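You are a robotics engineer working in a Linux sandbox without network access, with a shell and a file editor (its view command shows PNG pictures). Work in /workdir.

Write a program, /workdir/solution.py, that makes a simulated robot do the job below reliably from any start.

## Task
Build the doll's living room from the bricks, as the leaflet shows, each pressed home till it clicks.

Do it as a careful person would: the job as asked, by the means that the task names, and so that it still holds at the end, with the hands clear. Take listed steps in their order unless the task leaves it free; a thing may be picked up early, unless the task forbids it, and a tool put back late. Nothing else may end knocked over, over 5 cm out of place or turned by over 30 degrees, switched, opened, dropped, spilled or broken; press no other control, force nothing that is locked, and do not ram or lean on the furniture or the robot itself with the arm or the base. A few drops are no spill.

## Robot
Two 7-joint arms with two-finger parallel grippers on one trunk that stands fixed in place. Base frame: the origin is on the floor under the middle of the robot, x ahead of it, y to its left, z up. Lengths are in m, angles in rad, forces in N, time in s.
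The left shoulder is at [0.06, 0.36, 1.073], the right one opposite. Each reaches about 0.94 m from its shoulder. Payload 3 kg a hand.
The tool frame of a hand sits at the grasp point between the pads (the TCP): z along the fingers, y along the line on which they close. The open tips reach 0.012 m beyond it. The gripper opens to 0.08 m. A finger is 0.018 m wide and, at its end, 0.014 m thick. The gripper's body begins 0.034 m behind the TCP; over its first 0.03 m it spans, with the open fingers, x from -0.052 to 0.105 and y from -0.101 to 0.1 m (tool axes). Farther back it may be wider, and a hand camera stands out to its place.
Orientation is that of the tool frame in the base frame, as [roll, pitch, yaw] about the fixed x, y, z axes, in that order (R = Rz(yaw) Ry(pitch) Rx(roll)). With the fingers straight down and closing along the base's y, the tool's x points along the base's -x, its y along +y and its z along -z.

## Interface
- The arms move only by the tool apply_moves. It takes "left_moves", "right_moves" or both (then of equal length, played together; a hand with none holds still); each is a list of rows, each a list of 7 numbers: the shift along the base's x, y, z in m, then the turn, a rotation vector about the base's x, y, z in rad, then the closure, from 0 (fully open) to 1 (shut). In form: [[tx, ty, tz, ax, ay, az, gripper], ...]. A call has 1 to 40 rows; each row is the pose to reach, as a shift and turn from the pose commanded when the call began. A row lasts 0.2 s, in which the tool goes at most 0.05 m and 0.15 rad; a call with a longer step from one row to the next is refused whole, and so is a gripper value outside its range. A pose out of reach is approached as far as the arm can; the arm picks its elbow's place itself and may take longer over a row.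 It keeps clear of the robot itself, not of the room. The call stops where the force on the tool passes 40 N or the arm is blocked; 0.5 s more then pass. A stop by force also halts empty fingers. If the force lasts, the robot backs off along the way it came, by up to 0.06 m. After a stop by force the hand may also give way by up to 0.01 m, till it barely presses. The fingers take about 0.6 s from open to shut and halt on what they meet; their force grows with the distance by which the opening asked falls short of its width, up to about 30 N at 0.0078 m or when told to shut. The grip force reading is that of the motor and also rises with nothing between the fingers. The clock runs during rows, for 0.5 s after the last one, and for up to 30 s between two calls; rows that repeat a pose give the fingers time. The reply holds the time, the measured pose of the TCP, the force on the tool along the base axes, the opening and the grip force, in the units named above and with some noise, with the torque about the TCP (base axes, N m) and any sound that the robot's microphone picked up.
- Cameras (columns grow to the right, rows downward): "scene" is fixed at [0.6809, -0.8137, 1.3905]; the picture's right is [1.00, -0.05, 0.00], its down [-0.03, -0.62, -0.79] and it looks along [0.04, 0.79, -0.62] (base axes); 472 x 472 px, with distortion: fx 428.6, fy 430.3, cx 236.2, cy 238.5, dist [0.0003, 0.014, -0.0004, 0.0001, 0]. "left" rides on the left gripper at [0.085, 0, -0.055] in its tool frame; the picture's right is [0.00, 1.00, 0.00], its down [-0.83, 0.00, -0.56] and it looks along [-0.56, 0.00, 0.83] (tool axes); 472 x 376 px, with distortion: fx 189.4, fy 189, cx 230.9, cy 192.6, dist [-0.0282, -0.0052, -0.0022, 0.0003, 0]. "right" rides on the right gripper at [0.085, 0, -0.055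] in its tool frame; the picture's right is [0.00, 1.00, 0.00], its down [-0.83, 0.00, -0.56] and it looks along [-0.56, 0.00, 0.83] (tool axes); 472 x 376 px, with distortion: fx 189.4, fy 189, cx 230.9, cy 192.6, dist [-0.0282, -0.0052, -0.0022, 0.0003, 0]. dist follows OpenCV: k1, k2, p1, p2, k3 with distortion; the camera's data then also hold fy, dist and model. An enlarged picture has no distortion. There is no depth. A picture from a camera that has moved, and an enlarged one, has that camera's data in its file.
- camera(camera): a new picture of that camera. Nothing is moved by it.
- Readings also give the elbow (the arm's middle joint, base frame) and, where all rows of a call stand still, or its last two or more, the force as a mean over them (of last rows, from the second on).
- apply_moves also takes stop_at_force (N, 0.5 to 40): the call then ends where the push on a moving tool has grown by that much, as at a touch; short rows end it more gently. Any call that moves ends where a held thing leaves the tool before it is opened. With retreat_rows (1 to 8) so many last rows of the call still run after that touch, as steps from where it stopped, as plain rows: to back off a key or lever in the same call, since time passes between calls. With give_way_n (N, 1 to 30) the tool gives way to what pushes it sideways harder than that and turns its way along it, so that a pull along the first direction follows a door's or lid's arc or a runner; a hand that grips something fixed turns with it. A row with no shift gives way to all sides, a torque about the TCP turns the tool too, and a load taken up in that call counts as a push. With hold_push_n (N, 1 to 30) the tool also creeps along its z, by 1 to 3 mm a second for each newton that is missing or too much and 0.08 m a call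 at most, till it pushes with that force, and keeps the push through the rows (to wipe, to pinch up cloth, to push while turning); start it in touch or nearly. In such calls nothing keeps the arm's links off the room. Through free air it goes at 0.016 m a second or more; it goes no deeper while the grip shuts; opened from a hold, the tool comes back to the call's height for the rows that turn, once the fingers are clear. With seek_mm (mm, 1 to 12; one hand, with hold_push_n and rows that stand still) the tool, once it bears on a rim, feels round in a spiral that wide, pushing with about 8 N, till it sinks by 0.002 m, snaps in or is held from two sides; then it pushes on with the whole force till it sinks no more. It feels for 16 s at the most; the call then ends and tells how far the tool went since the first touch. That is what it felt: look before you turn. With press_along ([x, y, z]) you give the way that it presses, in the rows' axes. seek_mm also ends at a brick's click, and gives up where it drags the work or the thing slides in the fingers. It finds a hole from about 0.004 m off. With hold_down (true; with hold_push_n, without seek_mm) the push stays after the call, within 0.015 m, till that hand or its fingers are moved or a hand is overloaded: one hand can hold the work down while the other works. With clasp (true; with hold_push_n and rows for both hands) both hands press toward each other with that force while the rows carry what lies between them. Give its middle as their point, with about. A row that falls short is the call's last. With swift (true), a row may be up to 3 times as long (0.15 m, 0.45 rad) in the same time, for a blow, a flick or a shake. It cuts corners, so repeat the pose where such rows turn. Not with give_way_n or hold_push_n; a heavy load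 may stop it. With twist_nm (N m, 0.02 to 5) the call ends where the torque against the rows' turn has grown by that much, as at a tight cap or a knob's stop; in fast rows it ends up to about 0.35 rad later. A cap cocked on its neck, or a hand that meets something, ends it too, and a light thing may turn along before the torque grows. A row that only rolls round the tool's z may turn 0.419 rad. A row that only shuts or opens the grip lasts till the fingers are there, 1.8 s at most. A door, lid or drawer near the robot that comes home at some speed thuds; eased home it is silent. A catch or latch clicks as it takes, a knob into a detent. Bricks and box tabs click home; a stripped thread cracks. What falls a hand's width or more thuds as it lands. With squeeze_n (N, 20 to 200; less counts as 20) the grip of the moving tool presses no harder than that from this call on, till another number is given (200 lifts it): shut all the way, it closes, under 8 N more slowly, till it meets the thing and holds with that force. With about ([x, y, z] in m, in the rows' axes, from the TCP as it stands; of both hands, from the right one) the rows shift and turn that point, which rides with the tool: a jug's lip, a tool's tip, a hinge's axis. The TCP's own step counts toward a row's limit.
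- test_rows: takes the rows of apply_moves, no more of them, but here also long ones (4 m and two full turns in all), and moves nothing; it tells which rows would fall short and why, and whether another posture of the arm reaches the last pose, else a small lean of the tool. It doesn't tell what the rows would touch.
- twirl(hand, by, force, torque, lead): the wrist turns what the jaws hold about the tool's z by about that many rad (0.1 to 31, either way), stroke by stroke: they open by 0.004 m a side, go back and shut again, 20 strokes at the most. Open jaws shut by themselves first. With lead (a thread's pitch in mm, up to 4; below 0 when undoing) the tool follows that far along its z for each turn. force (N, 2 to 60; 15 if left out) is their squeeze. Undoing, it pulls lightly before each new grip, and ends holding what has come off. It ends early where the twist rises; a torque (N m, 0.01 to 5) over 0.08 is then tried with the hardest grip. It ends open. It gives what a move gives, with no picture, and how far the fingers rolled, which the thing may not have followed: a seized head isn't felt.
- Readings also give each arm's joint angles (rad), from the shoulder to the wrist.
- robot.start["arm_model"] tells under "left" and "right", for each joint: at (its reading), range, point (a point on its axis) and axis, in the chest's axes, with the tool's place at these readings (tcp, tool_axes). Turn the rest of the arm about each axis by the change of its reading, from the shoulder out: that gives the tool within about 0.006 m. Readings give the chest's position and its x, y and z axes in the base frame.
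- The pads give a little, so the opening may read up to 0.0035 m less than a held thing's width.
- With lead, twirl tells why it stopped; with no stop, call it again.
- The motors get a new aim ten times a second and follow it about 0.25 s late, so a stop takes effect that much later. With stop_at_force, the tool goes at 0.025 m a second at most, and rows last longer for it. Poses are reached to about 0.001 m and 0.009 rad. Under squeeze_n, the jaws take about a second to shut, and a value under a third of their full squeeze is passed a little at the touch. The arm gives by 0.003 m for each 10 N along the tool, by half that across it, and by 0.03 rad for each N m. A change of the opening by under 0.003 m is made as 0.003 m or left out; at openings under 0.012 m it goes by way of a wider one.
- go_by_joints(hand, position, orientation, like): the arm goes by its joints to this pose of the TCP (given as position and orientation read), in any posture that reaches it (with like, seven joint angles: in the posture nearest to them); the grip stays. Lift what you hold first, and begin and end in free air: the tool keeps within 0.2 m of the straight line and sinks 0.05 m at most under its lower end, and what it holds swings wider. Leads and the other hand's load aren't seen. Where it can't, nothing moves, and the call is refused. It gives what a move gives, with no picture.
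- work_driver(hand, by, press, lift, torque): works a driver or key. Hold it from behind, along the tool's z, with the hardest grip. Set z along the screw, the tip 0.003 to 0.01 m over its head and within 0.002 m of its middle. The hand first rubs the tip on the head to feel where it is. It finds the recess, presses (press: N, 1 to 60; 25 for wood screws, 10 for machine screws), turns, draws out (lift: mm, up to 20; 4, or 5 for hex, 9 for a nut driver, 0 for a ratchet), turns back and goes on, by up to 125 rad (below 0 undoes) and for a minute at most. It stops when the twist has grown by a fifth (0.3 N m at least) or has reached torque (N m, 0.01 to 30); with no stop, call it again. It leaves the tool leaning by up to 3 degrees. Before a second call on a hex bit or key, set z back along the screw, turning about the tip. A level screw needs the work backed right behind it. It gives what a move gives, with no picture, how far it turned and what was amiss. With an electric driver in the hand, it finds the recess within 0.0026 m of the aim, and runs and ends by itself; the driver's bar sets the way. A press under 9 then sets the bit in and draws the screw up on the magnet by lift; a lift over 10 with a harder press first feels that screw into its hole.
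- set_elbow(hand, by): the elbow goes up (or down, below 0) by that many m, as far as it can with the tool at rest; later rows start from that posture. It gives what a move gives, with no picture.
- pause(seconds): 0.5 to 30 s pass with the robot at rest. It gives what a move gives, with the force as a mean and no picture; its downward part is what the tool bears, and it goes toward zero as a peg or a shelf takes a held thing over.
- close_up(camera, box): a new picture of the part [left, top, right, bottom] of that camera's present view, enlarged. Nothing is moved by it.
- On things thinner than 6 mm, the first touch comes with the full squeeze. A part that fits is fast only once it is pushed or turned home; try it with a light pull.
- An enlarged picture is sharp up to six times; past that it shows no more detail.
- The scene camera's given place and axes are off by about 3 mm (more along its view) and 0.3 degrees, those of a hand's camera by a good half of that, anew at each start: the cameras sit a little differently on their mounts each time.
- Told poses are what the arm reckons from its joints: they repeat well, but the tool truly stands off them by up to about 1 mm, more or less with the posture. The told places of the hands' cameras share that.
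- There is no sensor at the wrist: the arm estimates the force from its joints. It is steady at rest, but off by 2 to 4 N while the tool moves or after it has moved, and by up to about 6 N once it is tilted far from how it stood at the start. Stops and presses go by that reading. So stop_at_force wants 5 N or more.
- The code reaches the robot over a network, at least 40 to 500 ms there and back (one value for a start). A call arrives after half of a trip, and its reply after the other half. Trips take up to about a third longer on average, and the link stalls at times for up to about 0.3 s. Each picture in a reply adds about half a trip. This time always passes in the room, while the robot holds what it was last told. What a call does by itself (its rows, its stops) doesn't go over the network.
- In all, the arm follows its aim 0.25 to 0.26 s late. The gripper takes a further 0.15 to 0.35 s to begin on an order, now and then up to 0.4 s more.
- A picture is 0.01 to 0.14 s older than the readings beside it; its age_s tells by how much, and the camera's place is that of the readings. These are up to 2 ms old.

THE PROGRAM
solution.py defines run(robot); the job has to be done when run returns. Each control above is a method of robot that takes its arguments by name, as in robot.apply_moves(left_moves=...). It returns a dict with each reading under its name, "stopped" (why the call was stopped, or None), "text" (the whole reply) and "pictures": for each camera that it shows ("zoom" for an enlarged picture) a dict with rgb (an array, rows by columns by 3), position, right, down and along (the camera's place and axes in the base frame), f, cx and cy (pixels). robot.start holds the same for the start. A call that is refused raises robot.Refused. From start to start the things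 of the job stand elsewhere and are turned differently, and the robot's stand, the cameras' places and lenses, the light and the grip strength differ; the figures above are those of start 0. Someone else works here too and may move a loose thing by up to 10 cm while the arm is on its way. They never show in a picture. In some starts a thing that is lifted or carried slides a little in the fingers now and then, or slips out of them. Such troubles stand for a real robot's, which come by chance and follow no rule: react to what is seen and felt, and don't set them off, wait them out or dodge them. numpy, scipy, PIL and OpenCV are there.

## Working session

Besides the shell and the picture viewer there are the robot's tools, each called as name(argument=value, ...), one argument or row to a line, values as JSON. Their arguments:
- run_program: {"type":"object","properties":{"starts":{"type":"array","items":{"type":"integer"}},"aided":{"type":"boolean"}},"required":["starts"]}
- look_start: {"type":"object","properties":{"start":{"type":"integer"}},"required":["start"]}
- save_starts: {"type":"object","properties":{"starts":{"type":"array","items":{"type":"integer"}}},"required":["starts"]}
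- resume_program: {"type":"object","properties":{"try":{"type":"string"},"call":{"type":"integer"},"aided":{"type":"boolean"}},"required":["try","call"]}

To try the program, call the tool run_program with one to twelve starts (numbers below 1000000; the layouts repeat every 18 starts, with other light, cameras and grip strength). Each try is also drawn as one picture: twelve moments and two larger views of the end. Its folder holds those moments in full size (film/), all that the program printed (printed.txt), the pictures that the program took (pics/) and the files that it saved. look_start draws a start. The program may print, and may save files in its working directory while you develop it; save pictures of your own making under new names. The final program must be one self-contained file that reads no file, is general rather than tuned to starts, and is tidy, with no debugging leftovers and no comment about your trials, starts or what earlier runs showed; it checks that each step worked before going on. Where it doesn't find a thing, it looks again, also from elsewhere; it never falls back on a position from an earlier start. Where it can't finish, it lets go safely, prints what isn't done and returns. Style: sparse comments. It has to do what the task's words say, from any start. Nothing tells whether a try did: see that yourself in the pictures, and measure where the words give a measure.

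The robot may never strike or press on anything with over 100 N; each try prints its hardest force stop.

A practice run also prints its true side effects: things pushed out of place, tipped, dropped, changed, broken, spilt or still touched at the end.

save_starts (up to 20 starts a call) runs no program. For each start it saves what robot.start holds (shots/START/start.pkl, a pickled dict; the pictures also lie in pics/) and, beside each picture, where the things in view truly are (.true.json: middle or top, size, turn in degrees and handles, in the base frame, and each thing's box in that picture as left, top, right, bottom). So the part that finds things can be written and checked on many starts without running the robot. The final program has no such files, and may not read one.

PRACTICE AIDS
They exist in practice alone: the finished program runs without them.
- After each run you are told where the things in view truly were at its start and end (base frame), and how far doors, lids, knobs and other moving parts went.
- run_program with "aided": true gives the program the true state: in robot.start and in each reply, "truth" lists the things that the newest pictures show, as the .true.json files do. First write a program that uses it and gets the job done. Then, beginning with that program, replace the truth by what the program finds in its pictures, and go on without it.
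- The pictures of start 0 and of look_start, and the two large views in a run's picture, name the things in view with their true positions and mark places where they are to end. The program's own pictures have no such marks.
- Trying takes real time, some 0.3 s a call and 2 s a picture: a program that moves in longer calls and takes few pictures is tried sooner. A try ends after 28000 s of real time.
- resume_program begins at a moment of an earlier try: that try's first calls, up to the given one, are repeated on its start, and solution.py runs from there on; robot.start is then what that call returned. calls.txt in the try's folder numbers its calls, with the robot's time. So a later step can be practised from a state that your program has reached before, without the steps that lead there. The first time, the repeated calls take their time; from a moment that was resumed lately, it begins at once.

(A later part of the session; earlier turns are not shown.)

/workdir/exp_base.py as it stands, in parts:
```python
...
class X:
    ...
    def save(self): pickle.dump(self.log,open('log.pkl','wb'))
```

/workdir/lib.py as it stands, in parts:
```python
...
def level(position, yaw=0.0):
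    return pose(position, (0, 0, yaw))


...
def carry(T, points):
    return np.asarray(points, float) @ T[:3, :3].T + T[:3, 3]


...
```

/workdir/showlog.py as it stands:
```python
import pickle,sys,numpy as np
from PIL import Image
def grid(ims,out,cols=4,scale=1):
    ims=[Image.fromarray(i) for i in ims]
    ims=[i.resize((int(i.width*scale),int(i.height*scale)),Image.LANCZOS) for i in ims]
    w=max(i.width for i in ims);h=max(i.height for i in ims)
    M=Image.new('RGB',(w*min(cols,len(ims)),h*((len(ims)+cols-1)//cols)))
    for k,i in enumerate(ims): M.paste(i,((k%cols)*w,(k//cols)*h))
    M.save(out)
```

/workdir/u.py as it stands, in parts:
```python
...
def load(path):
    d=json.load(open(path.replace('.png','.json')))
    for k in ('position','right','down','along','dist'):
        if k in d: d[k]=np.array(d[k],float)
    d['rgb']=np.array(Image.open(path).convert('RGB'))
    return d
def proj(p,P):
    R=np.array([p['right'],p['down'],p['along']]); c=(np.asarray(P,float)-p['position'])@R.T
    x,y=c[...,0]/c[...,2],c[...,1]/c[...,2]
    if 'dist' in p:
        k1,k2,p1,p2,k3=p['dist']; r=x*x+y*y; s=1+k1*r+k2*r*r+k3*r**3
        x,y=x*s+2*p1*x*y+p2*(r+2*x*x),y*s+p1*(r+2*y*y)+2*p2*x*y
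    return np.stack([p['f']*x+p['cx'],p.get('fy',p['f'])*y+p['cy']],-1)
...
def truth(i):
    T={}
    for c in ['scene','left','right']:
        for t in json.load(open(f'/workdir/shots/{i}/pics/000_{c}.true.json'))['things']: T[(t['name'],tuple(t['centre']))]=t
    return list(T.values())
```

```bash
cd /workdir && cat src/60_job.py; cat debug_tail.py build.sh
```

```text
LEANS = np.radians([0, 12, 22, 32])
SPREAD = 0.066
Grasp = namedtuple("Grasp", "cost piece tool width gap final")
Load = namedtuple("Load", "kind T width")


def seat_of(kind, row, column, bricks):
    return pose(((row + (kind.nx - BASE.nx) / 2) * PITCH, ((BASE.ny - kind.ny) / 2 - column) * PITCH, FLAT + bricks * BRICK))


def grip_on(kind, lean=0.0):
    """The tool's pose in the frame of a piece that it grips across the piece's x."""
    tips = 0.0025 if kind.height == FLAT else 0.008
    height = tips + TIP * np.cos(lean) + 0.009 * np.sin(lean)
    return level((0, 0, height), -np.pi / 2) @ DOWN @ pose(turn=(0, lean, 0))


def quarter_turn(quarters):
    return level((0, 0, 0), quarters * np.pi / 2)


def upright(position, heading):
    return level(position, heading) @ DOWN


class Builder:
    def __init__(self, robot):
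        self.hands = [Hand(robot, "left"), Hand(robot, "right")]
        self.scene = Scene()
        self.todo = [(kind, seat_of(kind, *place)) for _, kind, *place in LEAFLET]
        self.active = None
        self.pulled = np.zeros(3)

    def safe_height(self, hand):
        below = hand.pose[2, 3] - carry(hand.pose @ hand.load.T, hull_points(hand.load.kind))[:, 2].min() if hand.load else 0
        return self.scene.top() + max(below, TIP) + 0.012

    def travel(self, hand, goal):
        if self.active not in (None, hand):
            self.park(self.active)
        self.active = hand
        hand.travel(goal, self.safe_height(hand))

    def park(self, hand):
        hand.gap = 0 if hand.load else FULL_GAP
        hand.travel(upright((0.6, 0.42 * hand.side, self.scene.floor + 0.24), hand.heading(hand.aim)), self.safe_height(hand))

    def look_outs(self, hands):
        for (x, y), hand in itertools.product(LOOK_OUTS, hands):
            self.travel(hand, hand.within_reach(upright((x, y * hand.side, self.scene.floor + 0.23), 0)))
            yield hand, hand.look()

    def search_plate(self, hand):
        if not any(self.scene.spot_plate(*sight) for sight in self.look_outs([hand])):
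            raise Setback("the base plate is not to be seen")

    def prepare(self):
        for hand in self.hands:
            self.park(hand)
        for hand in self.hands[::-1]:
            self.persist(self.calibrate, hand)
            _, view = next(self.look_outs([hand]))
            self.scene.widen_mat(hand, view)
            self.scene.scan(hand, view)

    def calibrate(self, hand):
        """Measures the camera's mount on the plate, from three sides and by touch."""
        scene = self.scene
        if scene.plate is None:
            self.search_plate(hand)
        cameras, sightings = [], []
        for heading in (-np.pi, -np.pi / 2, 0):
            place = scene.plate[:3, 3] + (-0.03, 0.02 * hand.side, 0.12)
            self.travel(hand, hand.within_reach(upright(place, heading * hand.side)))
            view = hand.look(scene.plate[:3, 3], 0.13)
            if not scene.track_plate(hand, view, scene.plate, FREE):
                self.search_plate(hand)
                raise Setback("the base plate has moved")
            cameras.append(view.told)
            sightings.append(inverse(view.frame) @ scene.plate)
        floor = self.touch_studs(hand, upright(carry(scene.plate, (-0.032, 0.048 * hand.side, 0)), yaw_of(scene.plate)))
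        hand.rise(self.safe_height(hand))
        fix, misfit = solve_mount(cameras, sightings, floor)
        if misfit > 3.5:
            raise Setback("the views of the base plate disagree")
        hand.fix, scene.floor = fix, floor

    def touch_studs(self, hand, spot):
        """Sets the spread fingers on the plate's studs; returns the height of the mat as felt."""
        above = full_height(BASE) + TIP
        hand.gap = SPREAD
        self.travel(hand, raised(spot, self.safe_height(hand)))
        if not hand.feel(shifted(spot, (0, 0, above - 0.008))) or hand.pose[2, 3] > spot[2, 3] + above + 0.006:
            raise Setback("the base plate is not felt where it was seen")
        return hand.pose[2, 3] - above - 0.0003

    def best_grasp(self, hand, piece):
        kind, others = piece.kind, self.scene.built() + self.scene.lying(but=piece)
        others = [solid for solid in others if apart(solid.frame, piece.T) < 0.3]
        grasps = []
        for quarters, lean, spare in itertools.product(range(4), LEANS, (0.008, 0.004)):
            T = level(piece.T[:3, 3], yaw_of(piece.T)) @ quarter_turn(quarters)
            tool, width = T @ grip_on(kind, lean), 2 * half_size(kind)[quarters % 2]
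            if width + 2 * spare > FULL_GAP or not hand.reaches(tool):
                continue
            room = clearance(hand_points(tool, width + 2 * spare), others, self.scene.floor)
            if room > 0.001:
                square = quarters % 2 == 0 or kind.nx == kind.ny
                final = square and lean == 0
                cost = (3 * (not final) + 2 * lean + 150 * (0.008 - spare) + 300 * max(0.004 - room, 0)
                        + 0.1 * abs(hand.heading(tool) + hand.side * np.pi / 2) + 0.05 * abs(hand.heading(tool) - hand.heading(hand.pose)))
                grasps.append(Grasp(cost, piece._replace(T=T if square else piece.T), tool, width, width + 2 * spare, final))
        return min(grasps, key=lambda grasp: grasp.cost, default=None)

    def choose(self, kind, seat):
        """The hand and grasp for a piece of this kind, looking around if none is known."""
        sights = self.look_outs(self.hands)
        while True:
            options = [(hand, self.best_grasp(hand, piece)) for piece in self.scene.loose if alike(piece.kind, kind)
                       for hand in self.hands]
            options = [(hand, grasp) for hand, grasp in options if grasp]
            if options:
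                return min(options, key=lambda o: o[1].cost + 20 * (o[1].piece.kind != kind) + 6 * (o[0].side * seat[1, 3] < 0)
                           + 4 * (o[0].side * (o[1].tool[1, 3] - self.scene.plate[1, 3]) < 0) + apart(o[1].tool, self.scene.plate))
            hand, view = next(sights, (None, None))
            if hand is None:
                raise Setback(f"no {kind.name} is to be seen within reach")
            self.scene.see_plate(hand, view)
            self.scene.scan(hand, view)

    def pick(self, hand, kind, grasp):
        """Looks again from close above, then takes the piece; returns the grasp as it was made."""
        for _ in range(3):
            hand.gap = grasp.gap
            self.travel(hand, raised(grasp.tool, max(grasp.tool[2, 3] + 0.055, self.safe_height(hand))))
            seen = [p for p in self.scene.scan(hand, hand.look()) if p.kind == kind]
            piece = min(seen, key=lambda p: apart(p.T, grasp.piece.T), default=None)
            if piece is None or apart(piece.T, grasp.piece.T) > 0.02:
                raise Setback(f"the {kind.name} is no longer there")
            grasp = self.best_grasp(hand, piece)
            if grasp is None:
                raise Setback(f"the {kind.name} can't be gripped")
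            if np.linalg.norm(turn_of(grasp.tool @ inverse(hand.pose))) < 0.35:
                break
        hand.gap = grasp.gap
        hand.move(raised(grasp.tool, grasp.piece.T[2, 3] + BRICK + STUD_H + TIP + 0.008), 0.02)
        if hand.feel(grasp.tool):
            raise Setback("the fingers met something on the way down")
        hand.set_gap(0)
        if not -0.004 < hand.opening - grasp.width < 0.002:
            hand.set_gap(grasp.gap)
            raise Setback(f"the grip on the {kind.name} missed")
        hand.load = Load(kind, inverse(grasp.tool) @ grasp.piece.T, grasp.width)
        self.scene.loose = [p for p in self.scene.loose if p is not piece]
        return grasp

    def free_spot(self, hand):
        """A place on the mat near the hand where its load can be put down and taken up again upright."""
        scene, (kind, held, width) = self.scene, hand.load
        now = scene.on_floor(hand.pose @ held)
        others = scene.built() + scene.lying()
        radius = np.linalg.norm(half_size(kind))
        rim = at_height(np.vstack([outline(kind), outline(kind) / 2 + np.roll(outline(kind), 1, 0) / 2, [(0, 0)]]), 0)
        for room, offset in itertools.product((0.03, 0.02, 0.008), sorted(grid((0.3, 0.3, 0), 0.012), key=np.linalg.norm)):
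            T = shifted(now, offset)
            if scene.inset(T[:2, 3]) < radius or hand.slack(T @ grip_on(kind)) < 0.01 or not hand.reaches(T @ inverse(held)):
                continue
            points = carry(T, rim)
            if (clearance(points, others, -1) > room and clearance(points, scene.built(), -1) > 2.5 * room
                    and clearance(hand_points(T @ inverse(held), width + 0.01), others, -1) > 0.004):
                return T
        raise Setback("there is no free place on the mat")

    def put_down(self, hand):
        kind, held, width = hand.load
        T = self.free_spot(hand)
        tool = T @ inverse(held)
        self.travel(hand, raised(tool, self.safe_height(hand)))
        hand.feel(shifted(tool, (0, 0, -0.002)))
        self.release(hand)
        self.scene.loose.append(Piece(kind, T, UPRIGHT))
        hand.rise(self.safe_height(hand))

    def release(self, hand):
        hand.set_gap(hand.load.width + 0.008)
        hand.load = None

    def serves(self, plate, hand, kind, seat):
        """Whether this hand can press the piece home with the plate there."""
        under = (plate @ seat)[:2, 3]
        return hand.slack(plate @ seat @ grip_on(kind)) > 0 and self.scene.inset(under) > 0.016

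    def likely_hand(self, kind, seat):
        sides = {np.sign(p.T[1, 3] - self.scene.plate[1, 3]) for p in self.scene.loose if p.kind == kind}
        side = sides.pop() if len(sides) == 1 else np.sign(seat[1, 3])
        return self.hands[0 if side > 0 else 1]

    def plate_can_go(self, shift):
        scene = self.scene
        rim = at_height(grid(half_size(BASE), 0.008), 0)
        return scene.inset((scene.plate[:3, 3] + shift)[:2]) > 0.022 and all(
            clearance(carry(shifted(scene.plate, share * shift), rim), scene.lying(), -1) > 0.012 for share in (0.5, 1))

    def make_reachable(self, hand, kind, seat):
        """Slides the plate, if it has to, to where this piece and as many of the next as can be are in reach."""
        scene = self.scene
        jobs = [(hand, kind, seat)] + [(self.likely_hand(*job), *job) for job in self.todo[1:]]

        def worth(shift):
            corners = [shifted(scene.plate, shift + 0.004 * np.array(d)) for d in ((1, 1, 0), (1, -1, 0), (-1, 0, 0))]
            served = itertools.takewhile(lambda job: all(self.serves(plate, *job) for plate in corners), jobs)
            return len(list(served)) - 20 * np.linalg.norm(shift + self.pulled)

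        for _ in range(3):
            if self.serves(scene.plate, hand, kind, seat):
                return
            shifts = [s for s in grid((0.18, 0.15, 0), 0.01) if self.serves(shifted(scene.plate, s), hand, kind, seat)]
            shift = next((s for s in sorted(shifts, key=worth, reverse=True) if self.plate_can_go(s)), None)
            if shift is None:
                break
            self.slide_plate(shift)
        if not self.serves(scene.plate, hand, kind, seat):
            raise Setback("the plate can't be brought within reach")

    def slide_plate(self, shift):
        """Draws the plate over the mat with the fingertips on its free middle rows."""
        scene = self.scene
        options = []
        for hand, across, quarters in itertools.product(self.hands, spread(0.048, PITCH), (0, 2)):
            spot = level((0, across, 0)) @ quarter_turn(quarters) @ DOWN
            tool = scene.on_floor(scene.plate) @ shifted(spot, (0, 0, full_height(BASE) + TIP))
            if (hand.reaches(tool) and hand.reaches(shifted(tool, shift))
                    and clearance(hand_points(tool, SPREAD), scene.built()[1:], -1) > 0.004):
                turn = abs(hand.heading(tool) - hand.heading(hand.pose))
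                options.append((20 * abs(across) + 0.1 * turn + 0.5 * (hand is not self.active), hand, spot))
        if not options:
            raise Setback("the plate is out of reach")
        _, hand, spot = min(options, key=lambda option: option[0])
        goal = shifted(scene.plate, shift)
        self.watch_plate(hand, spot)
        before = scene.plate
        self.touch_studs(hand, scene.on_floor(before) @ spot)
        hand.move(shifted(hand.aim, (goal - before)[:3, 3] * (1, 1, 0)), 0.008, hold_push_n=6)
        hand.rise(self.safe_height(hand))
        scene.plate = goal
        self.pulled += (goal - before)[:3, 3]
        self.watch_plate(hand, spot)

    def watch_plate(self, hand, spot):
        """Finds the plate from above a spot on it."""
        hand.gap = SPREAD
        self.travel(hand, raised(self.scene.on_floor(self.scene.plate) @ spot, self.safe_height(hand) + 0.03))
        expected = self.scene.plate
        if not self.scene.see_plate(hand, hand.look()):
            self.search_plate(hand)
        if apart(expected, self.scene.plate) > 0.015:
            raise Setback("the base plate has moved")

    def way_round(self, hand, seat):
        """Of the turns that look the same, the one with room for the fingers and the camera on the hand's own side."""
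        kind, held, width = hand.load
        options = []
        for quarters in range(0, 4, 1 if kind.nx == kind.ny else 2):
            turned = seat @ quarter_turn(quarters)
            tool = self.scene.plate @ shifted(turned, (0, 0, STUD_H)) @ inverse(held)
            room = clearance(hand_points(tool, width + 0.008), self.scene.built() + self.scene.lying(), -1)
            turn = abs(hand.heading(tool) + hand.side * np.pi / 2)
            options.append((turn + 10 * (room < 0.001) + 20 * (not hand.reaches(tool)), turned))
        return min(options, key=lambda option: option[0])[1]

    def aside(self, kind, seat):
        """A small shift that keeps a piece off its neighbours on the way down."""
        shift = np.zeros(3)
        for other, frame in self.scene.parts:
            between = seat[:3, 3] - frame[:3, 3]
            gaps = np.abs(between[:2]) - half_size(kind) - half_size(other)
            if abs(between[2]) < 0.001 and gaps.min() < -0.002 < gaps.max() < 0.002:
                shift[gaps.argmax()] = 0.0018 * np.sign(between[gaps.argmax()])
        return shift

    def place(self, hand, seat):
        scene, kind = self.scene, hand.load.kind
        turned, aside, hover = self.way_round(hand, seat), self.aside(kind, seat), STUD_H + 0.0015

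        def tool(shift):
            return scene.plate @ shifted(turned, np.add(shift, (0, 0, hover))) @ inverse(hand.load.T)

        self.travel(hand, raised(tool(aside), self.safe_height(hand)))
        view = hand.look()
        if not scene.see_load(hand, view):
            raise Setback(f"the {kind.name} is not seen in the fingers")
        if not scene.see_plate(hand, view):
            self.search_plate(hand)
            raise Setback("the base plate has moved")
        if not self.serves(shifted(scene.plate, (-0.003, 0, 0)), hand, kind, seat):
            raise Setback("the base plate has moved out of reach")
        hand.move(raised(tool(aside), self.safe_height(hand)))
        if hand.feel(tool(aside)):
            raise Setback(f"the {kind.name} met something on the way down")
        for _ in range(5):
            view = hand.look(carry(hand.pose @ hand.load.T, (0, 0, kind.height / 2)), 0.07)
            if not (scene.see_load(hand, view) and scene.track_plate(hand, view, scene.plate, shift=0.003, yaw=0.02)):
                raise Setback(f"the {kind.name} or its place is not seen plainly")
            off = inverse(scene.plate @ turned) @ hand.pose @ hand.load.T
            askew = abs(yaw_of(off)) > 0.009
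            if np.linalg.norm(off[:2, 3]) < 0.0003 and not askew:
                break
            hand.nudge((scene.plate @ turned)[:3, :3] @ ((0, 0, hover) - off[:3, 3]), -yaw_of(off) * askew)
            off[2, 3] = hover
        clicked = hand.press(off[2, 3] - STUD_H, 35.0 if kind.studs else 18.0)
        self.release(hand)
        hand.nudge((0, 0, 0.03), step=0.015)
        off = scene.see_seat(hand, kind, turned)
        if not clicked:
            hand.set_gap(0)
            top = scene.plate @ turned @ level((0, 0, full_height(kind) + TIP), -np.pi / 2) @ DOWN
            hand.move(shifted(top, (0, 0, 0.007)), 0.01)
            clicked = hand.press(0.003)
            hand.nudge((0, 0, 0.03), step=0.015)
            hand.set_gap(0.04)
            off = scene.see_seat(hand, kind, turned)
        if not clicked:
            raise RuntimeError("no click")
        scene.parts.append((kind, seat))

    def add(self, kind, seat):
        for _ in range(3):
            hand, grasp = self.choose(kind, seat)
            if grasp.final:
                self.make_reachable(hand, kind, seat)
            if self.pick(hand, kind, grasp).final and grasp.final:
                return self.place(hand, seat)
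            self.put_down(hand)
        raise Setback(f"the {kind.name} can't be gripped upright")

    def recover(self):
        hand = self.active
        hand.rise(self.safe_height(hand))
        if hand.load and hand.opening > hand.load.width - 0.005:
            self.put_down(hand)
        hand.load = None

    def persist(self, step, *arguments):
        """Does a step, starting it anew after each setback."""
        for left in range(5, -1, -1):
            try:
                if left < 5:
                    self.recover()
                return step(*arguments)
            except Setback as setback:
                if not left:
                    raise
                print("trying again:", setback)

    def build(self):
        self.prepare()
        while self.todo:
            self.persist(self.add, *self.todo[0])
            self.todo.pop(0)
        if np.linalg.norm(self.pulled) > 0.025:
            self.persist(lambda: self.slide_plate(-self.pulled))
        self.park(self.active)


def run(robot):
    builder = Builder(robot)
    try:
        builder.build()
    except (Setback, robot.Refused) as trouble:
        print("stopped:", trouble)
    print("not built:", [kind.name for kind, _ in builder.todo])


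import time as _time, pickle as _pickle, traceback as _tb
_LOG = []
_STATE = []
_T = [0.0, 0]
def _log(*a):
    _LOG.append('%6.1f #%d ' % (_T[0], _T[1]) + ' '.join(str(x) for x in a))
def _six(T):
    return '[%s | %s]' % (' '.join('%.2f' % v for v in T[:3, 3] * 1000), ' '.join('%.2f' % v for v in np.degrees(turn_of(T))))
class _Spy:
    def __init__(self, robot):
        self._r = robot; self.start = robot.start; self.Refused = robot.Refused
    def __getattr__(self, name):
        f = getattr(self._r, name)
        def g(**kw):
            r = f(**kw); _T[1] += 1
            _T[0] = r.get('time_s', _T[0])
            extra = [l for l in r['text'].split('\n') if l.startswith(('heard', 'stopped'))]
            if name == 'apply_moves':
                h = 'left' if 'left_moves' in kw else 'right'; rows = kw[h + '_moves']
                _log('  mv', h[0], len(rows), np.round(np.array(rows[-1][:3]) * 1000, 1), np.round(np.degrees(rows[-1][3:6]), 1), '->', r[h + '_position'], 'F', r[h + '_contact_force'], 'o', r[h + '_opening'], r[h + '_grasp_force'], {k: v for k, v in kw.items() if 'moves' not in k} or '', extra or '')
            else:
                _log('  ' + name, kw, extra or '')
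            return r
        return g
_fit = fit
def fit(view, parts, guess, sigma, *a, **k):
    T, s = _fit(view, parts, guess, sigma, *a, **k)
    import sys
    who = sys._getframe(1).f_code.co_name
    if who != 'identify': _log('    fit', who, parts[0][0].name, _six(inverse(guess) @ T), '%.2f' % s)
    return T, s
_cm = colour_misfit
def colour_misfit(*a):
    v = _cm(*a); _log('    misfit %.4f' % v); return v
_sm = solve_mount
def solve_mount(*a):
    v = _sm(*a); _log('    mount', _six(v[0]), '%.2f' % v[1], 'floor %.4f' % a[2]); return v
def _wrap(cls, name, before=None, after=None):
    f = getattr(cls, name)
    def g(self, *a, **k):
        if before: _log(name, before(self, *a))
        try:
            v = f(self, *a, **k)
        except Setback as e:
            if not hasattr(e, 'told'): e.told = 1; _log('SETBACK in', name, e)
            raise
        if after: _log('   ', name, '=>', after(self, v, *a))
        return v
    setattr(cls, name, g)
_wrap(Builder, 'add', lambda s, k, seat: '======== %d %s %s' % (20 - len(s.todo), k.name, _six(seat)))
_wrap(Builder, 'pick', lambda s, h, k, g: '%s %s cost %.2f final %s gap %.3f heading %.0f tilt %.0f' % (h.name, _six(g.piece.T), g.cost, g.final, g.gap, np.degrees(h.heading(g.tool)), np.degrees(tilt_of(g.tool @ DOWN))))
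_wrap(Builder, 'slide_plate', lambda s, v: '%s from %s' % (v, _six(s.scene.plate)), lambda s, r, v: _six(s.scene.plate))
for _n in ('put_down', 'place', 'recover', 'calibrate', 'search_plate'): _wrap(Builder, _n, lambda s, *a: '')
_wrap(Hand, 'press', lambda s, *a: str(a), lambda s, v, *a: v)
_wrap(Scene, 'see_load', None, lambda s, v, h, view: '%s %s' % (v, _six(grip_on(h.load.kind) @ h.load.T)))
_wrap(Scene, 'see_seat', None, lambda s, v, *a: None if v is None else _six(v))
_wrap(Scene, 'identify', None, lambda s, v, h, view, p: '%s %.0f %.0f %.0f z %.1f d %.1f %.2f' % (v[0].kind.name, v[0].T[0, 3] * 1000, v[0].T[1, 3] * 1000, np.degrees(yaw_of(v[0].T)), (v[0].T[2, 3] - s.floor) * 1000, apart(p.T, v[0].T) * 1000, v[1]))
_look = Hand.look
_B = []
def _look2(self, *a, **k):
    v = _look(self, *a, **k); s = _B[0].scene
    _STATE.append(dict(call=_T[1], hand=self.name, fix=self.fix, pose=self.pose, opening=self.opening, balance=self.balance, load=self.load and (self.load.kind.name, *self.load[1:]), plate=s.plate, floor=s.floor, mat=s.mat, n=len(s.parts), loose=[(p.kind.name, *p[1:]) for p in s.loose]))
    return v
Hand.look = _look2
_init = Builder.__init__
def _init2(self, robot):
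    _B.append(self); _init(self, robot)
Builder.__init__ = _init2
_run = run
def run(robot):
    np.set_printoptions(suppress=True, linewidth=200)
    t = _time.time()
    try:
        _run(_Spy(robot))
    except Exception:
        _log(_tb.format_exc()); print(_tb.format_exc()[-500:])
    open('log.txt', 'w').write('\n'.join(_LOG) + '\n'); _pickle.dump(_STATE, open('state.pkl', 'wb'))
    print('sim %.0f real %.0f' % (_T[0], _time.time() - t))
#!/bin/bash
cd /workdir; cat src/10* > lib.py; for f in src/20* src/30*; do printf '\n\n' >> lib.py; cat $f >> lib.py; done; cat src/[4-9]* >> lib.py
if [ "$1" = final ]; then cp lib.py solution.py; else cat lib.py debug_tail.py > solution.py; fi
python3 -c "import solution"
```

```bash
cd /workdir && cat rp.py lab.py brief.py lg.sh ed.py; ls runs
```

```text
from dbg import *
import glob,u,sys
KIND={k.name:k for k in LOOSE_KINDS}
SEATS=[(BASE,np.eye(4))]+[(k,seat_of(k,*p)) for _,k,*p in LEAFLET]
def files(run): return [f for f in sorted(glob.glob(f'/workdir/runs/{run}/pics/*.png'),key=lambda f:int(f.split('/')[-1].split('_')[0])) if '/000_' not in f]
def states(run): return pickle.load(open(f'/workdir/runs/{run}/state.pkl','rb'))
def at(run,call):
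    S=states(run); F=files(run); F=F[len(F)-len(S):]; i=[s['call'] for s in S].index(call); s=S[i]
    h=Hand.__new__(Hand); h.name=s['hand']; h.pose=s['pose']; h.opening=s['opening']; h.balance=s['balance']; h.fix=s['fix']
    h.load=s['load'] and Load(KIND[s['load'][0]],*s['load'][1:])
    sc=Scene(); sc.floor=s['floor']; sc.plate=s['plate']; sc.mat=s['mat']; sc.parts=SEATS[:s['n']]; sc.loose=[Piece(KIND[p[0]],*p[1:]) for p in s['loose']]
    return sc,h,View(u.load(F[i]),s['fix'])
if __name__=='__main__':
    ims=[at(sys.argv[1],int(c))[2].rgb for c in sys.argv[2:]]
    montage(ims,'v/a.png',min(3,len(ims)),1 if len(ims)>2 else 1.5)
from rp import *
ims=[];lab=[]
for a in sys.argv[1:]:
    r,c=a.split(':'); sc,h,v=at(r,int(c)); ims.append(v.rgb); lab.append(PAL[sc.colours(h,v)[0]])
montage(ims+lab,'v/a.png',len(ims),1)
import sys,re
for run in sys.argv[1:]:
    L=open(f'/workdir/runs/{run}/log.txt').read().split('\n'); out=[]; cur=''; pressing=False
    for l in L:
        m=re.match(r'\s*([\d.]+) #(\d+) (.*)',l)
        if not m: continue
        t,c,r=m.groups(); r=r.strip()
        if r.startswith('add ====='): out.append(cur); cur='#%s %s'%(c,r[13:r.index('[')])
        elif r.startswith('pick'): cur+=r.split()[1][0].upper()+('' if 'True' in r else '(lean)')+' '
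        elif r.startswith(('slide_plate [','put_down','recover','search_plate')): cur+='<%s #%s> '%(r[:26].strip(),c)
        elif r.startswith('SETBACK'): cur+='<<%s #%s>> '%(r[11:],c)
        elif r.startswith('fit'):
            s=float(r.split()[-1])
            if s<0.75: cur+='%s:%.2f#%s '%(r.split()[1][-5:],s,c)
        elif r.startswith('close_up'): cur+='z'
        elif r.startswith('see_load =>'): load=r[r.index('['):]
        elif r.startswith('off'): off=r[4:]
        elif r.startswith('press ('): pressing=True; cur+=' '+(off if 'off' in dir() else '')+' P['; off=''
        elif r.startswith('press =>'): pressing=False; cur+='] '
        elif pressing and r.startswith('mv'):
            z=re.search(r'-> \[.*?, .*?, (.*?)\] F \[(.*?), (.*?), (.*?)\]',r); cur+='%.1f/%.0f%s '%(float(z[1])*1000-745.8,float(z[4]),'!'*r.count('click'))
        elif r.startswith('see_seat =>'): cur+='S'+r[12:]+' '
        elif 'heard' in r or ('stopped' in r and 'as much as' not in r): cur+='{%s #%s} '%(r[r.rindex('[',0,r.index('heard' if 'heard' in r else 'stopped')):][:110],c)
    out.append(cur); print(run); print('\n'.join(out))
#!/bin/bash
awk -v a=$2 -v b=$3 '{n=substr($2,2)+0} n>=a && n<=b' /workdir/runs/$1/log.txt | sed 's/-0\. /0 /g; s/{.stop_at_force.: 7}/G/; s/stopped in row.*as much as was asked.*/TOUCH/; s/  */ /g' | cut -c1-${4:-150}
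def sub(f,a,b,n=1):
    s=open(f).read(); assert a in s,(f,a); open(f,'w').write(s.replace(a,b) if n==0 else s.replace(a,b,n))
def between(f,a,b,new):
    s=open(f).read(); i=s.index(a); j=s.index(b,i) if b else len(s); open(f,'w').write(s[:i]+new+s[j:])
G='src/10_geometry.py'; V='src/20_vision.py'; C='src/30_colour.py'; H='src/40_hand.py'; S='src/50_scene.py'; J='src/60_job.py'; D='debug_tail.py'
002_start1
003_start11
004_start11
005_start11
006_start11
007_start0
008_start10
008_start29
008_start5
009_start11
010_start0
010_start10
010_start11
010_start5
```

View /workdir/start0/pics/000_scene.png

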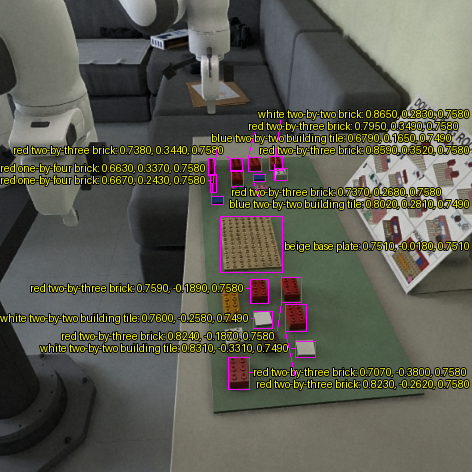

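```bash
cd /workdir && python3 brief.py 010_start0; ls runs/010_start0 runs/010_start0/film; cat dbg.py u.py
```

```text
010_start0
<search_plate #2> plate:0.74#4 zzzzzz
#29 0 red 2x3 brick <slide_plate [-0.06  0.03 #29> L zzzzz  P[30.9/-0 29.0/6 28.6/12 26.0/16 25.6/24! 25.6/2 ] zS[0.07 -0.22 -0.19 | 0.04 -0.16 0.01] 
#65 1 red 2x3 brick R zz  P[31.0/2 29.8/9 29.5/16 26.6/19! 26.6/2 ] zS[-0.14 -0.52 -0.50 | -0.24 0.11 -0.05] 
#87 2 red 2x3 brick R zzzzz  P[31.2/-0 29.3/5 28.9/13 26.1/17! 25.9/2 ] zS[-0.14 -0.40 -0.43 | 0.07 0.06 -0.18] 
#115 3 red 2x3 brick L zz  P[32.8/-0 32.1/8 32.1/14 31.9/22 31.7/30 24.6/21! 24.6/0 ] zS[0.04 -0.11 -0.14 | -0.10 0.18 0.04] 
#139 4 red 2x3 brick L zzzzz  P[30.7/0 28.7/5 28.2/13 26.0/17 25.8/24! 25.8/0 ] zS[0.10 -0.28 -0.12 | -0.39 -0.26 0.06] 
#168 5 red 2x3 brick R zzz  P[30.3/-1 28.9/5 28.5/11 25.8/17! 25.7/-1 ] zS[-0.14 -0.39 -0.31 | -0.17 0.26 -0.15] 
#192 6 white tile R zzz  P[43.9/2 43.4/8 42.0/13 41.9/18 42.2/3 ] zS[-0.13 0.45 2.06 | 0.03 0.68 -0.27]   P[49.1/1 45.9/2 44.3/8! 44.4/-1 ] zS[-0.09 0.55 0.61 | 0.18 -0.02 -0.17] 
#224 7 white tile R zzzzz  P[45.4/-1 44.1/6 42.0/11 41.9/17 42.2/1 ] zS[-0.12 0.49 1.31 | 0.07 0.54 -0.06]   P[47.3/1 45.1/5 44.1/11! 44.2/1 ] zS[-0.11 0.69 0.51 | 1.12 -0.00 -0.06] 
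#261 8 blue tile L zzz  P[46.7/3 43.2/6 41.6/12 41.5/18 42.0/2 ] zS[0.13 0.81 1.65 | -2.55 -0.23 0.01]   P[47.9/-0 45.2/4 43.9/8! 44.0/0 ] zS[0.11 0.61 0.57 | -0.56 -0.22 0.21] 
#294 9 blue tile L zz  P[46.3/1 44.4/6 44.4/15 44.3/20 44.4/1 ] zS[-0.62 0.29 3.84 | 0.34 -0.72 -0.02]   P[47.5/0 46.9/8 44.0/10! 44.2/0 ] zS[0.18 -0.05 0.28 | -0.81 0.19 -0.04] 
#324 10 red 1x4 brick L zzzzz  P[50.0/-0 49.2/6 47.2/10 44.9/14! 44.8/0 ] zS[-0.20 0.19 0.10 | 0.01 1.15 -0.04] 
#352 11 red 1x4 brick L zzzzz  P[50.1/-1 48.5/6 45.6/8! 45.6/-0 ] zS[-0.09 -0.03 -0.04 | -0.04 0.33 0.06] 
#379 12 red 2x3 brick L(lean) <put_down #384> L zzzzz  P[50.4/-0 49.1/6 48.2/14 45.8/17! 45.7/0 ] zS[0.07 -0.14 -0.25 | -0.03 -0.07 0.11] 
#417 13 red 2x3 brick R zzzzz  P[51.1/-1 49.6/7 48.8/12 46.6/18 46.2/25! 46.1/2 ] zS[-0.00 -0.52 -0.54 | -0.13 0.16 -0.27] 
#447 14 brown 2x2 brick <slide_plate [ 0.06 -0.03 #447> R zzzzz  P[32.9/0 31.1/8 31.1/17 27.0/15! 26.9/2 ] zS[-0.02 -0.89 -0.95 | -0.20 -0.00 -0.39] 
#483 15 white 2x2 brick R _load:0.50#492 zzzzz  P[31.3/1 30.0/7 27.2/10 27.1/19 27.1/27 25.8/32 25.7/35 25.9/1 ] zS[-0.02 0.33 0.73 | 0.69 -0.90 0.00]   P[45.8/1 42.6/4 42.1/12! 42.2/0 ] zS[-0.07 0.29 0.33 | 0.04 0.04 -0.07] 
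#524 16 white 2x2 brick L(lean) <put_down #530> L zzzzz  P[30.3/-1 28.7/5 26.1/7! 26.0/-1 ] zS[0.02 0.22 0.28 | -0.32 0.14 -0.38] 
#562 17 orange 2x6 plate R zz  P[44.9/1 44.0/6 43.6/15 40.6/19 39.5/24! 39.6/1 ] zS[0.02 -0.06 -0.15 | 0.03 0.13 -0.06] 
#586 18 green round brick L zzzzz  P[51.4/-0 48.4/5 47.0/8 45.7/14 45.4/21! 45.4/0 ] zS[0.07 0.02 -0.34 | 0.12 0.05 0.02] 
#616 19 pink round plate L zzzz  P[64.6/-0 62.7/3 60.3/8 59.3/13! 59.2/-1 ] zS[0.08 0.18 -0.15 | 0.02 0.22 -0.25] 
runs/010_start0:
calls.txt
film
film.png
log.txt
pics
printed.txt
solution.py
state.pkl

runs/010_start0/film:
00_0s.png
01_41s.png
02_90s.png
03_132s.png
04_184s.png
05_288s.png
06_398s.png
07_610s.png
08_715s.png
09_837s.png
10_1034s.png
11_1153s.png
import pickle,numpy as np,cv2,time
from lib import *
from showlog import grid as montage
def draw(view,parts,T,cover=(),k=2,im=None):
    e=Edges(view,parts,T,cover)
    if im is None: im=cv2.resize(view.rgb,None,fx=k,fy=k,interpolation=cv2.INTER_CUBIC)
    if len(e.points)==0: return im
    ok=e.agreement(T)>0.2
    for p,o in zip(view.project(carry(T,e.points)),ok):
        cv2.circle(im,(int((p[0]+.5)*k*8-4),int((p[1]+.5)*k*8-4)),8,(0,255,255) if o else (255,0,255),-1,cv2.LINE_AA,3)
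    return im
def six(T): return np.round(np.append(T[:3,3]*1000,np.degrees(turn_of(T))),2)
np.set_printoptions(suppress=True,linewidth=160)
RUNS=['007_start0','008_start5','008_start10','008_start29']
def logs(r): return pickle.load(open(f'/workdir/runs/{r}/log.pkl','rb'))
PAL=np.array([(0,0,0),(60,60,90),(90,130,90),(150,150,150),(255,255,255),(210,190,120),(220,0,0),(0,60,255),(100,50,10),(255,150,0),(0,255,0),(255,120,200)],np.uint8)
import numpy as np, json, pickle, cv2
from PIL import Image
def load(path):
    d=json.load(open(path.replace('.png','.json')))
    for k in ('position','right','down','along','dist'):
        if k in d: d[k]=np.array(d[k],float)
    d['rgb']=np.array(Image.open(path).convert('RGB'))
    return d
def proj(p,P):
    R=np.array([p['right'],p['down'],p['along']]); c=(np.asarray(P,float)-p['position'])@R.T
    x,y=c[...,0]/c[...,2],c[...,1]/c[...,2]
    if 'dist' in p:
        k1,k2,p1,p2,k3=p['dist']; r=x*x+y*y; s=1+k1*r+k2*r*r+k3*r**3
        x,y=x*s+2*p1*x*y+p2*(r+2*x*x),y*s+p1*(r+2*y*y)+2*p2*x*y
    return np.stack([p['f']*x+p['cx'],p.get('fy',p['f'])*y+p['cy']],-1)
def ortho(p,z,x0,x1,y0,y1,res):
    X,Y=np.meshgrid(np.arange(x1,x0,-res),np.arange(y1,y0,-res),indexing='ij')
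    uv=proj(p,np.stack([X,Y,0*X+z],-1)).astype(np.float32)
    return cv2.remap(p['rgb'],uv[...,0],uv[...,1],cv2.INTER_LINEAR)
def truth(i):
    T={}
    for c in ['scene','left','right']:
        for t in json.load(open(f'/workdir/shots/{i}/pics/000_{c}.true.json'))['things']: T[(t['name'],tuple(t['centre']))]=t
    return list(T.values())
```

```bash
cd /workdir && cat showlog.py | head -30; python3 - <<'E'
import u,numpy as np,cv2
from PIL import Image
ims=[]
for i in range(18):
    p=u.load(f'shots/{i}/pics/000_scene.png')
    ims.append(cv2.resize(p['rgb'],None,fx=0.7,fy=0.7,interpolation=cv2.INTER_AREA))
rows=[np.hstack(ims[k:k+6]) for k in range(0,18,6)]
Image.fromarray(np.vstack(rows)).save('v/all.png')
E
```

```text
import pickle,sys,numpy as np
from PIL import Image
def grid(ims,out,cols=4,scale=1):
    ims=[Image.fromarray(i) for i in ims]
    ims=[i.resize((int(i.width*scale),int(i.height*scale)),Image.LANCZOS) for i in ims]
    w=max(i.width for i in ims);h=max(i.height for i in ims)
    M=Image.new('RGB',(w*min(cols,len(ims)),h*((len(ims)+cols-1)//cols)))
    for k,i in enumerate(ims): M.paste(i,((k%cols)*w,(k//cols)*h))
    M.save(out)
```

View /workdir/v/all.png

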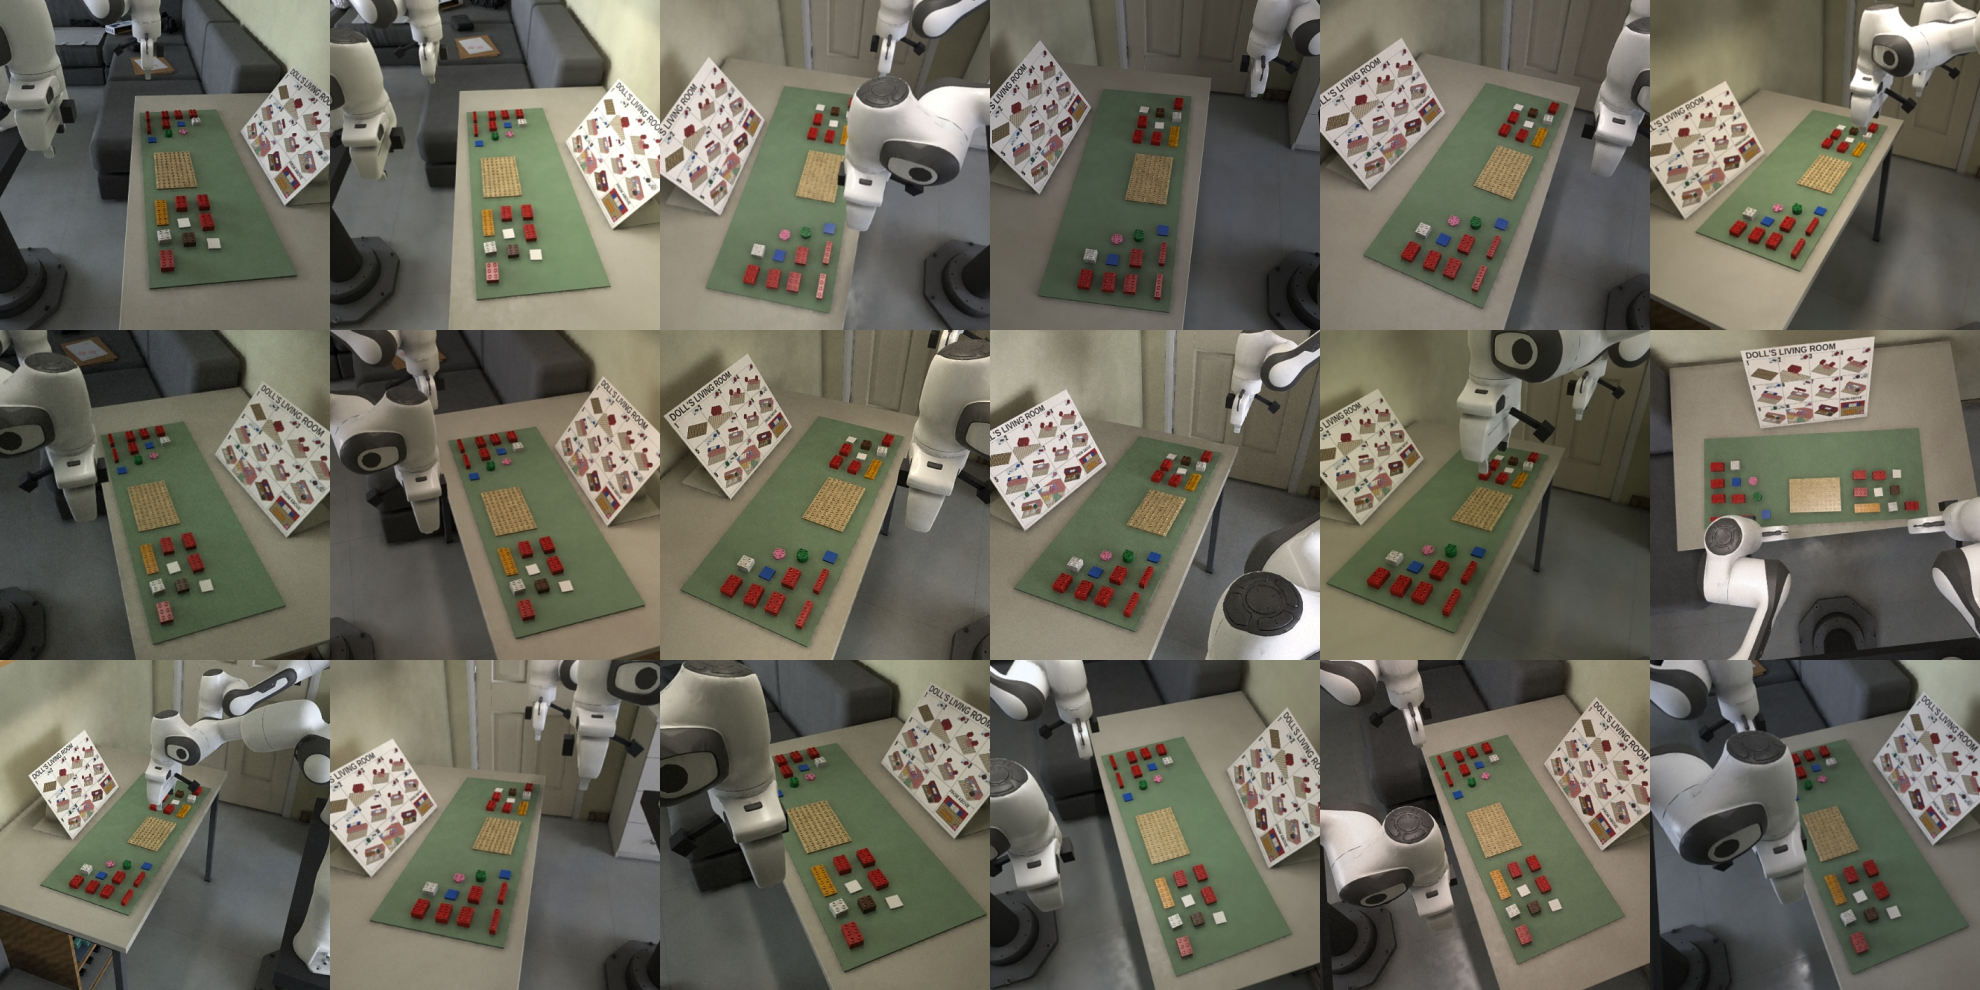

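```bash
cd /workdir && python3 - <<'E'
import u,numpy as np,cv2,json
from PIL import Image
for t in json.load(open('shots/8/pics/000_scene.true.json'))['things']:
    print(t)
    break
print(json.load(open('shots/8/pics/000_scene.true.json')).keys())
sift=cv2.SIFT_create(contrastThreshold=0.01)
def up(i): return cv2.resize(u.load(f'shots/{i}/pics/000_scene.png')['rgb'],None,fx=3,fy=3,interpolation=cv2.INTER_CUBIC)
# leaflet plane from plate pose: same place relative to the mat
T={}
for i in range(18):
    pl=[t for t in u.truth(i) if 'base plate' in t['name']]
    print(i,pl[0]['centre'] if pl else None,{k:v for k,v in pl[0].items() if k in('turn','turn_deg','yaw')} if pl else None, [t['name'] for t in u.truth(i) if 'brick' not in t['name'] and 'tile' not in t['name']])
E
```

```text
{'name': 'beige base plate', 'centre': [0.752, 0.013, 0.751], 'size': [0.192, 0.128, 0.011], 'yaw': -93.0, 'tilt': 0, 'foot_top_z': [0.746, 0.757], 'box': [202, 210, 293, 290]}
dict_keys(['time_s', 'things'])
0 [0.751, -0.018, 0.751] {'yaw': -88.0} ['beige base plate']
1 [0.759, -0.029, 0.751] {'yaw': -89.0} ['beige base plate']
2 [0.76, -0.017, 0.751] {'yaw': -89.0} ['beige base plate']
3 [0.76, -0.007, 0.751] {'yaw': -89.0} ['beige base plate']
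4 [0.749, -0.016, 0.751] {'yaw': -94.0} ['beige base plate']
5 [0.751, -0.057, 0.751] {'yaw': -90.0} ['beige base plate']
6 [0.745, -0.046, 0.751] {'yaw': -90.0} ['beige base plate']
7 [0.765, -0.034, 0.751] {'yaw': -91.0} ['beige base plate']
8 [0.752, 0.013, 0.751] {'yaw': -93.0} ['beige base plate']
9 [0.76, -0.065, 0.751] {'yaw': -92.0} ['beige base plate']
10 [0.747, -0.043, 0.751] {'yaw': -90.0} ['beige base plate']
11 [0.754, 0.053, 0.751] {'yaw': -94.0} ['beige base plate']
12 [0.746, 0.045, 0.751] {'yaw': -92.0} ['beige base plate']
13 [0.738, -0.033, 0.751] {'yaw': -93.0} ['beige base plate']
14 [0.75, 0.062, 0.751] {'yaw': -92.0} ['beige base plate']
15 [0.748, -0.067, 0.751] {'yaw': -88.0} ['beige base plate']
16 [0.748, -0.027, 0.751] {'yaw': -88.0} ['beige base plate']
17 [0.736, 0.062, 0.751] {'yaw': -90.0} ['beige base plate']
```

```bash
cd /workdir && python3 - <<'E'
import u,numpy as np,cv2,json
from PIL import Image
from lib import *
def P(i): return u.load(f'shots/{i}/pics/000_scene.png')
def plate(i):
    t=[t for t in u.truth(i) if 'base plate' in t['name']][0]; return level(t['centre'],np.radians(t['yaw']+90))
obs={11:[(135,27),(321,11),(318,124),(158,140)],8:[(0,70),(127,34),(187,145),(97,244)]}
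C=[]
for k in range(4):
    r=least_squares(lambda X:np.concatenate([u.proj(P(i),carry(plate(i),X))-o[k] for i,o in obs.items()]),[0.35,0,0.1]); C.append(r.x); print(r.x,r.fun)
C=np.array(C); W,H=420,300
dst=np.float32([(20,20),(W-20,20),(W-20,H-20),(20,H-20)])
ims=[]
for i in range(18):
    p=P(i); M=cv2.getPerspectiveTransform(u.proj(p,carry(plate(i),C)).astype(np.float32),dst)
    im=cv2.warpPerspective(p['rgb'],M,(W,H),flags=cv2.INTER_CUBIC).astype(np.float32)
    im=np.clip(im/np.percentile(im.reshape(-1,3),90,0)*235,0,255).astype(np.uint8); ims.append(im)
Image.fromarray(np.vstack([np.hstack(ims[k:k+3]) for k in range(0,18,3)])).save('v/all.png')
E
```

```text
[0.33004467 0.17202079 0.41327236] [-3.50166767 -5.87132399  5.39193685  2.3047452 ]
[ 0.38626839 -0.19243046  0.32503934] [ 3.15742877  6.47894278 -7.33362919 -2.59946851]
[ 0.27321263 -0.23032492  0.04570938] [ 0.95279444  2.53577903 -2.51988577 -0.71346128]
[0.23212233 0.18536971 0.09559375] [ 0.10111096  0.23421861 -0.18580934 -0.05983987]
```

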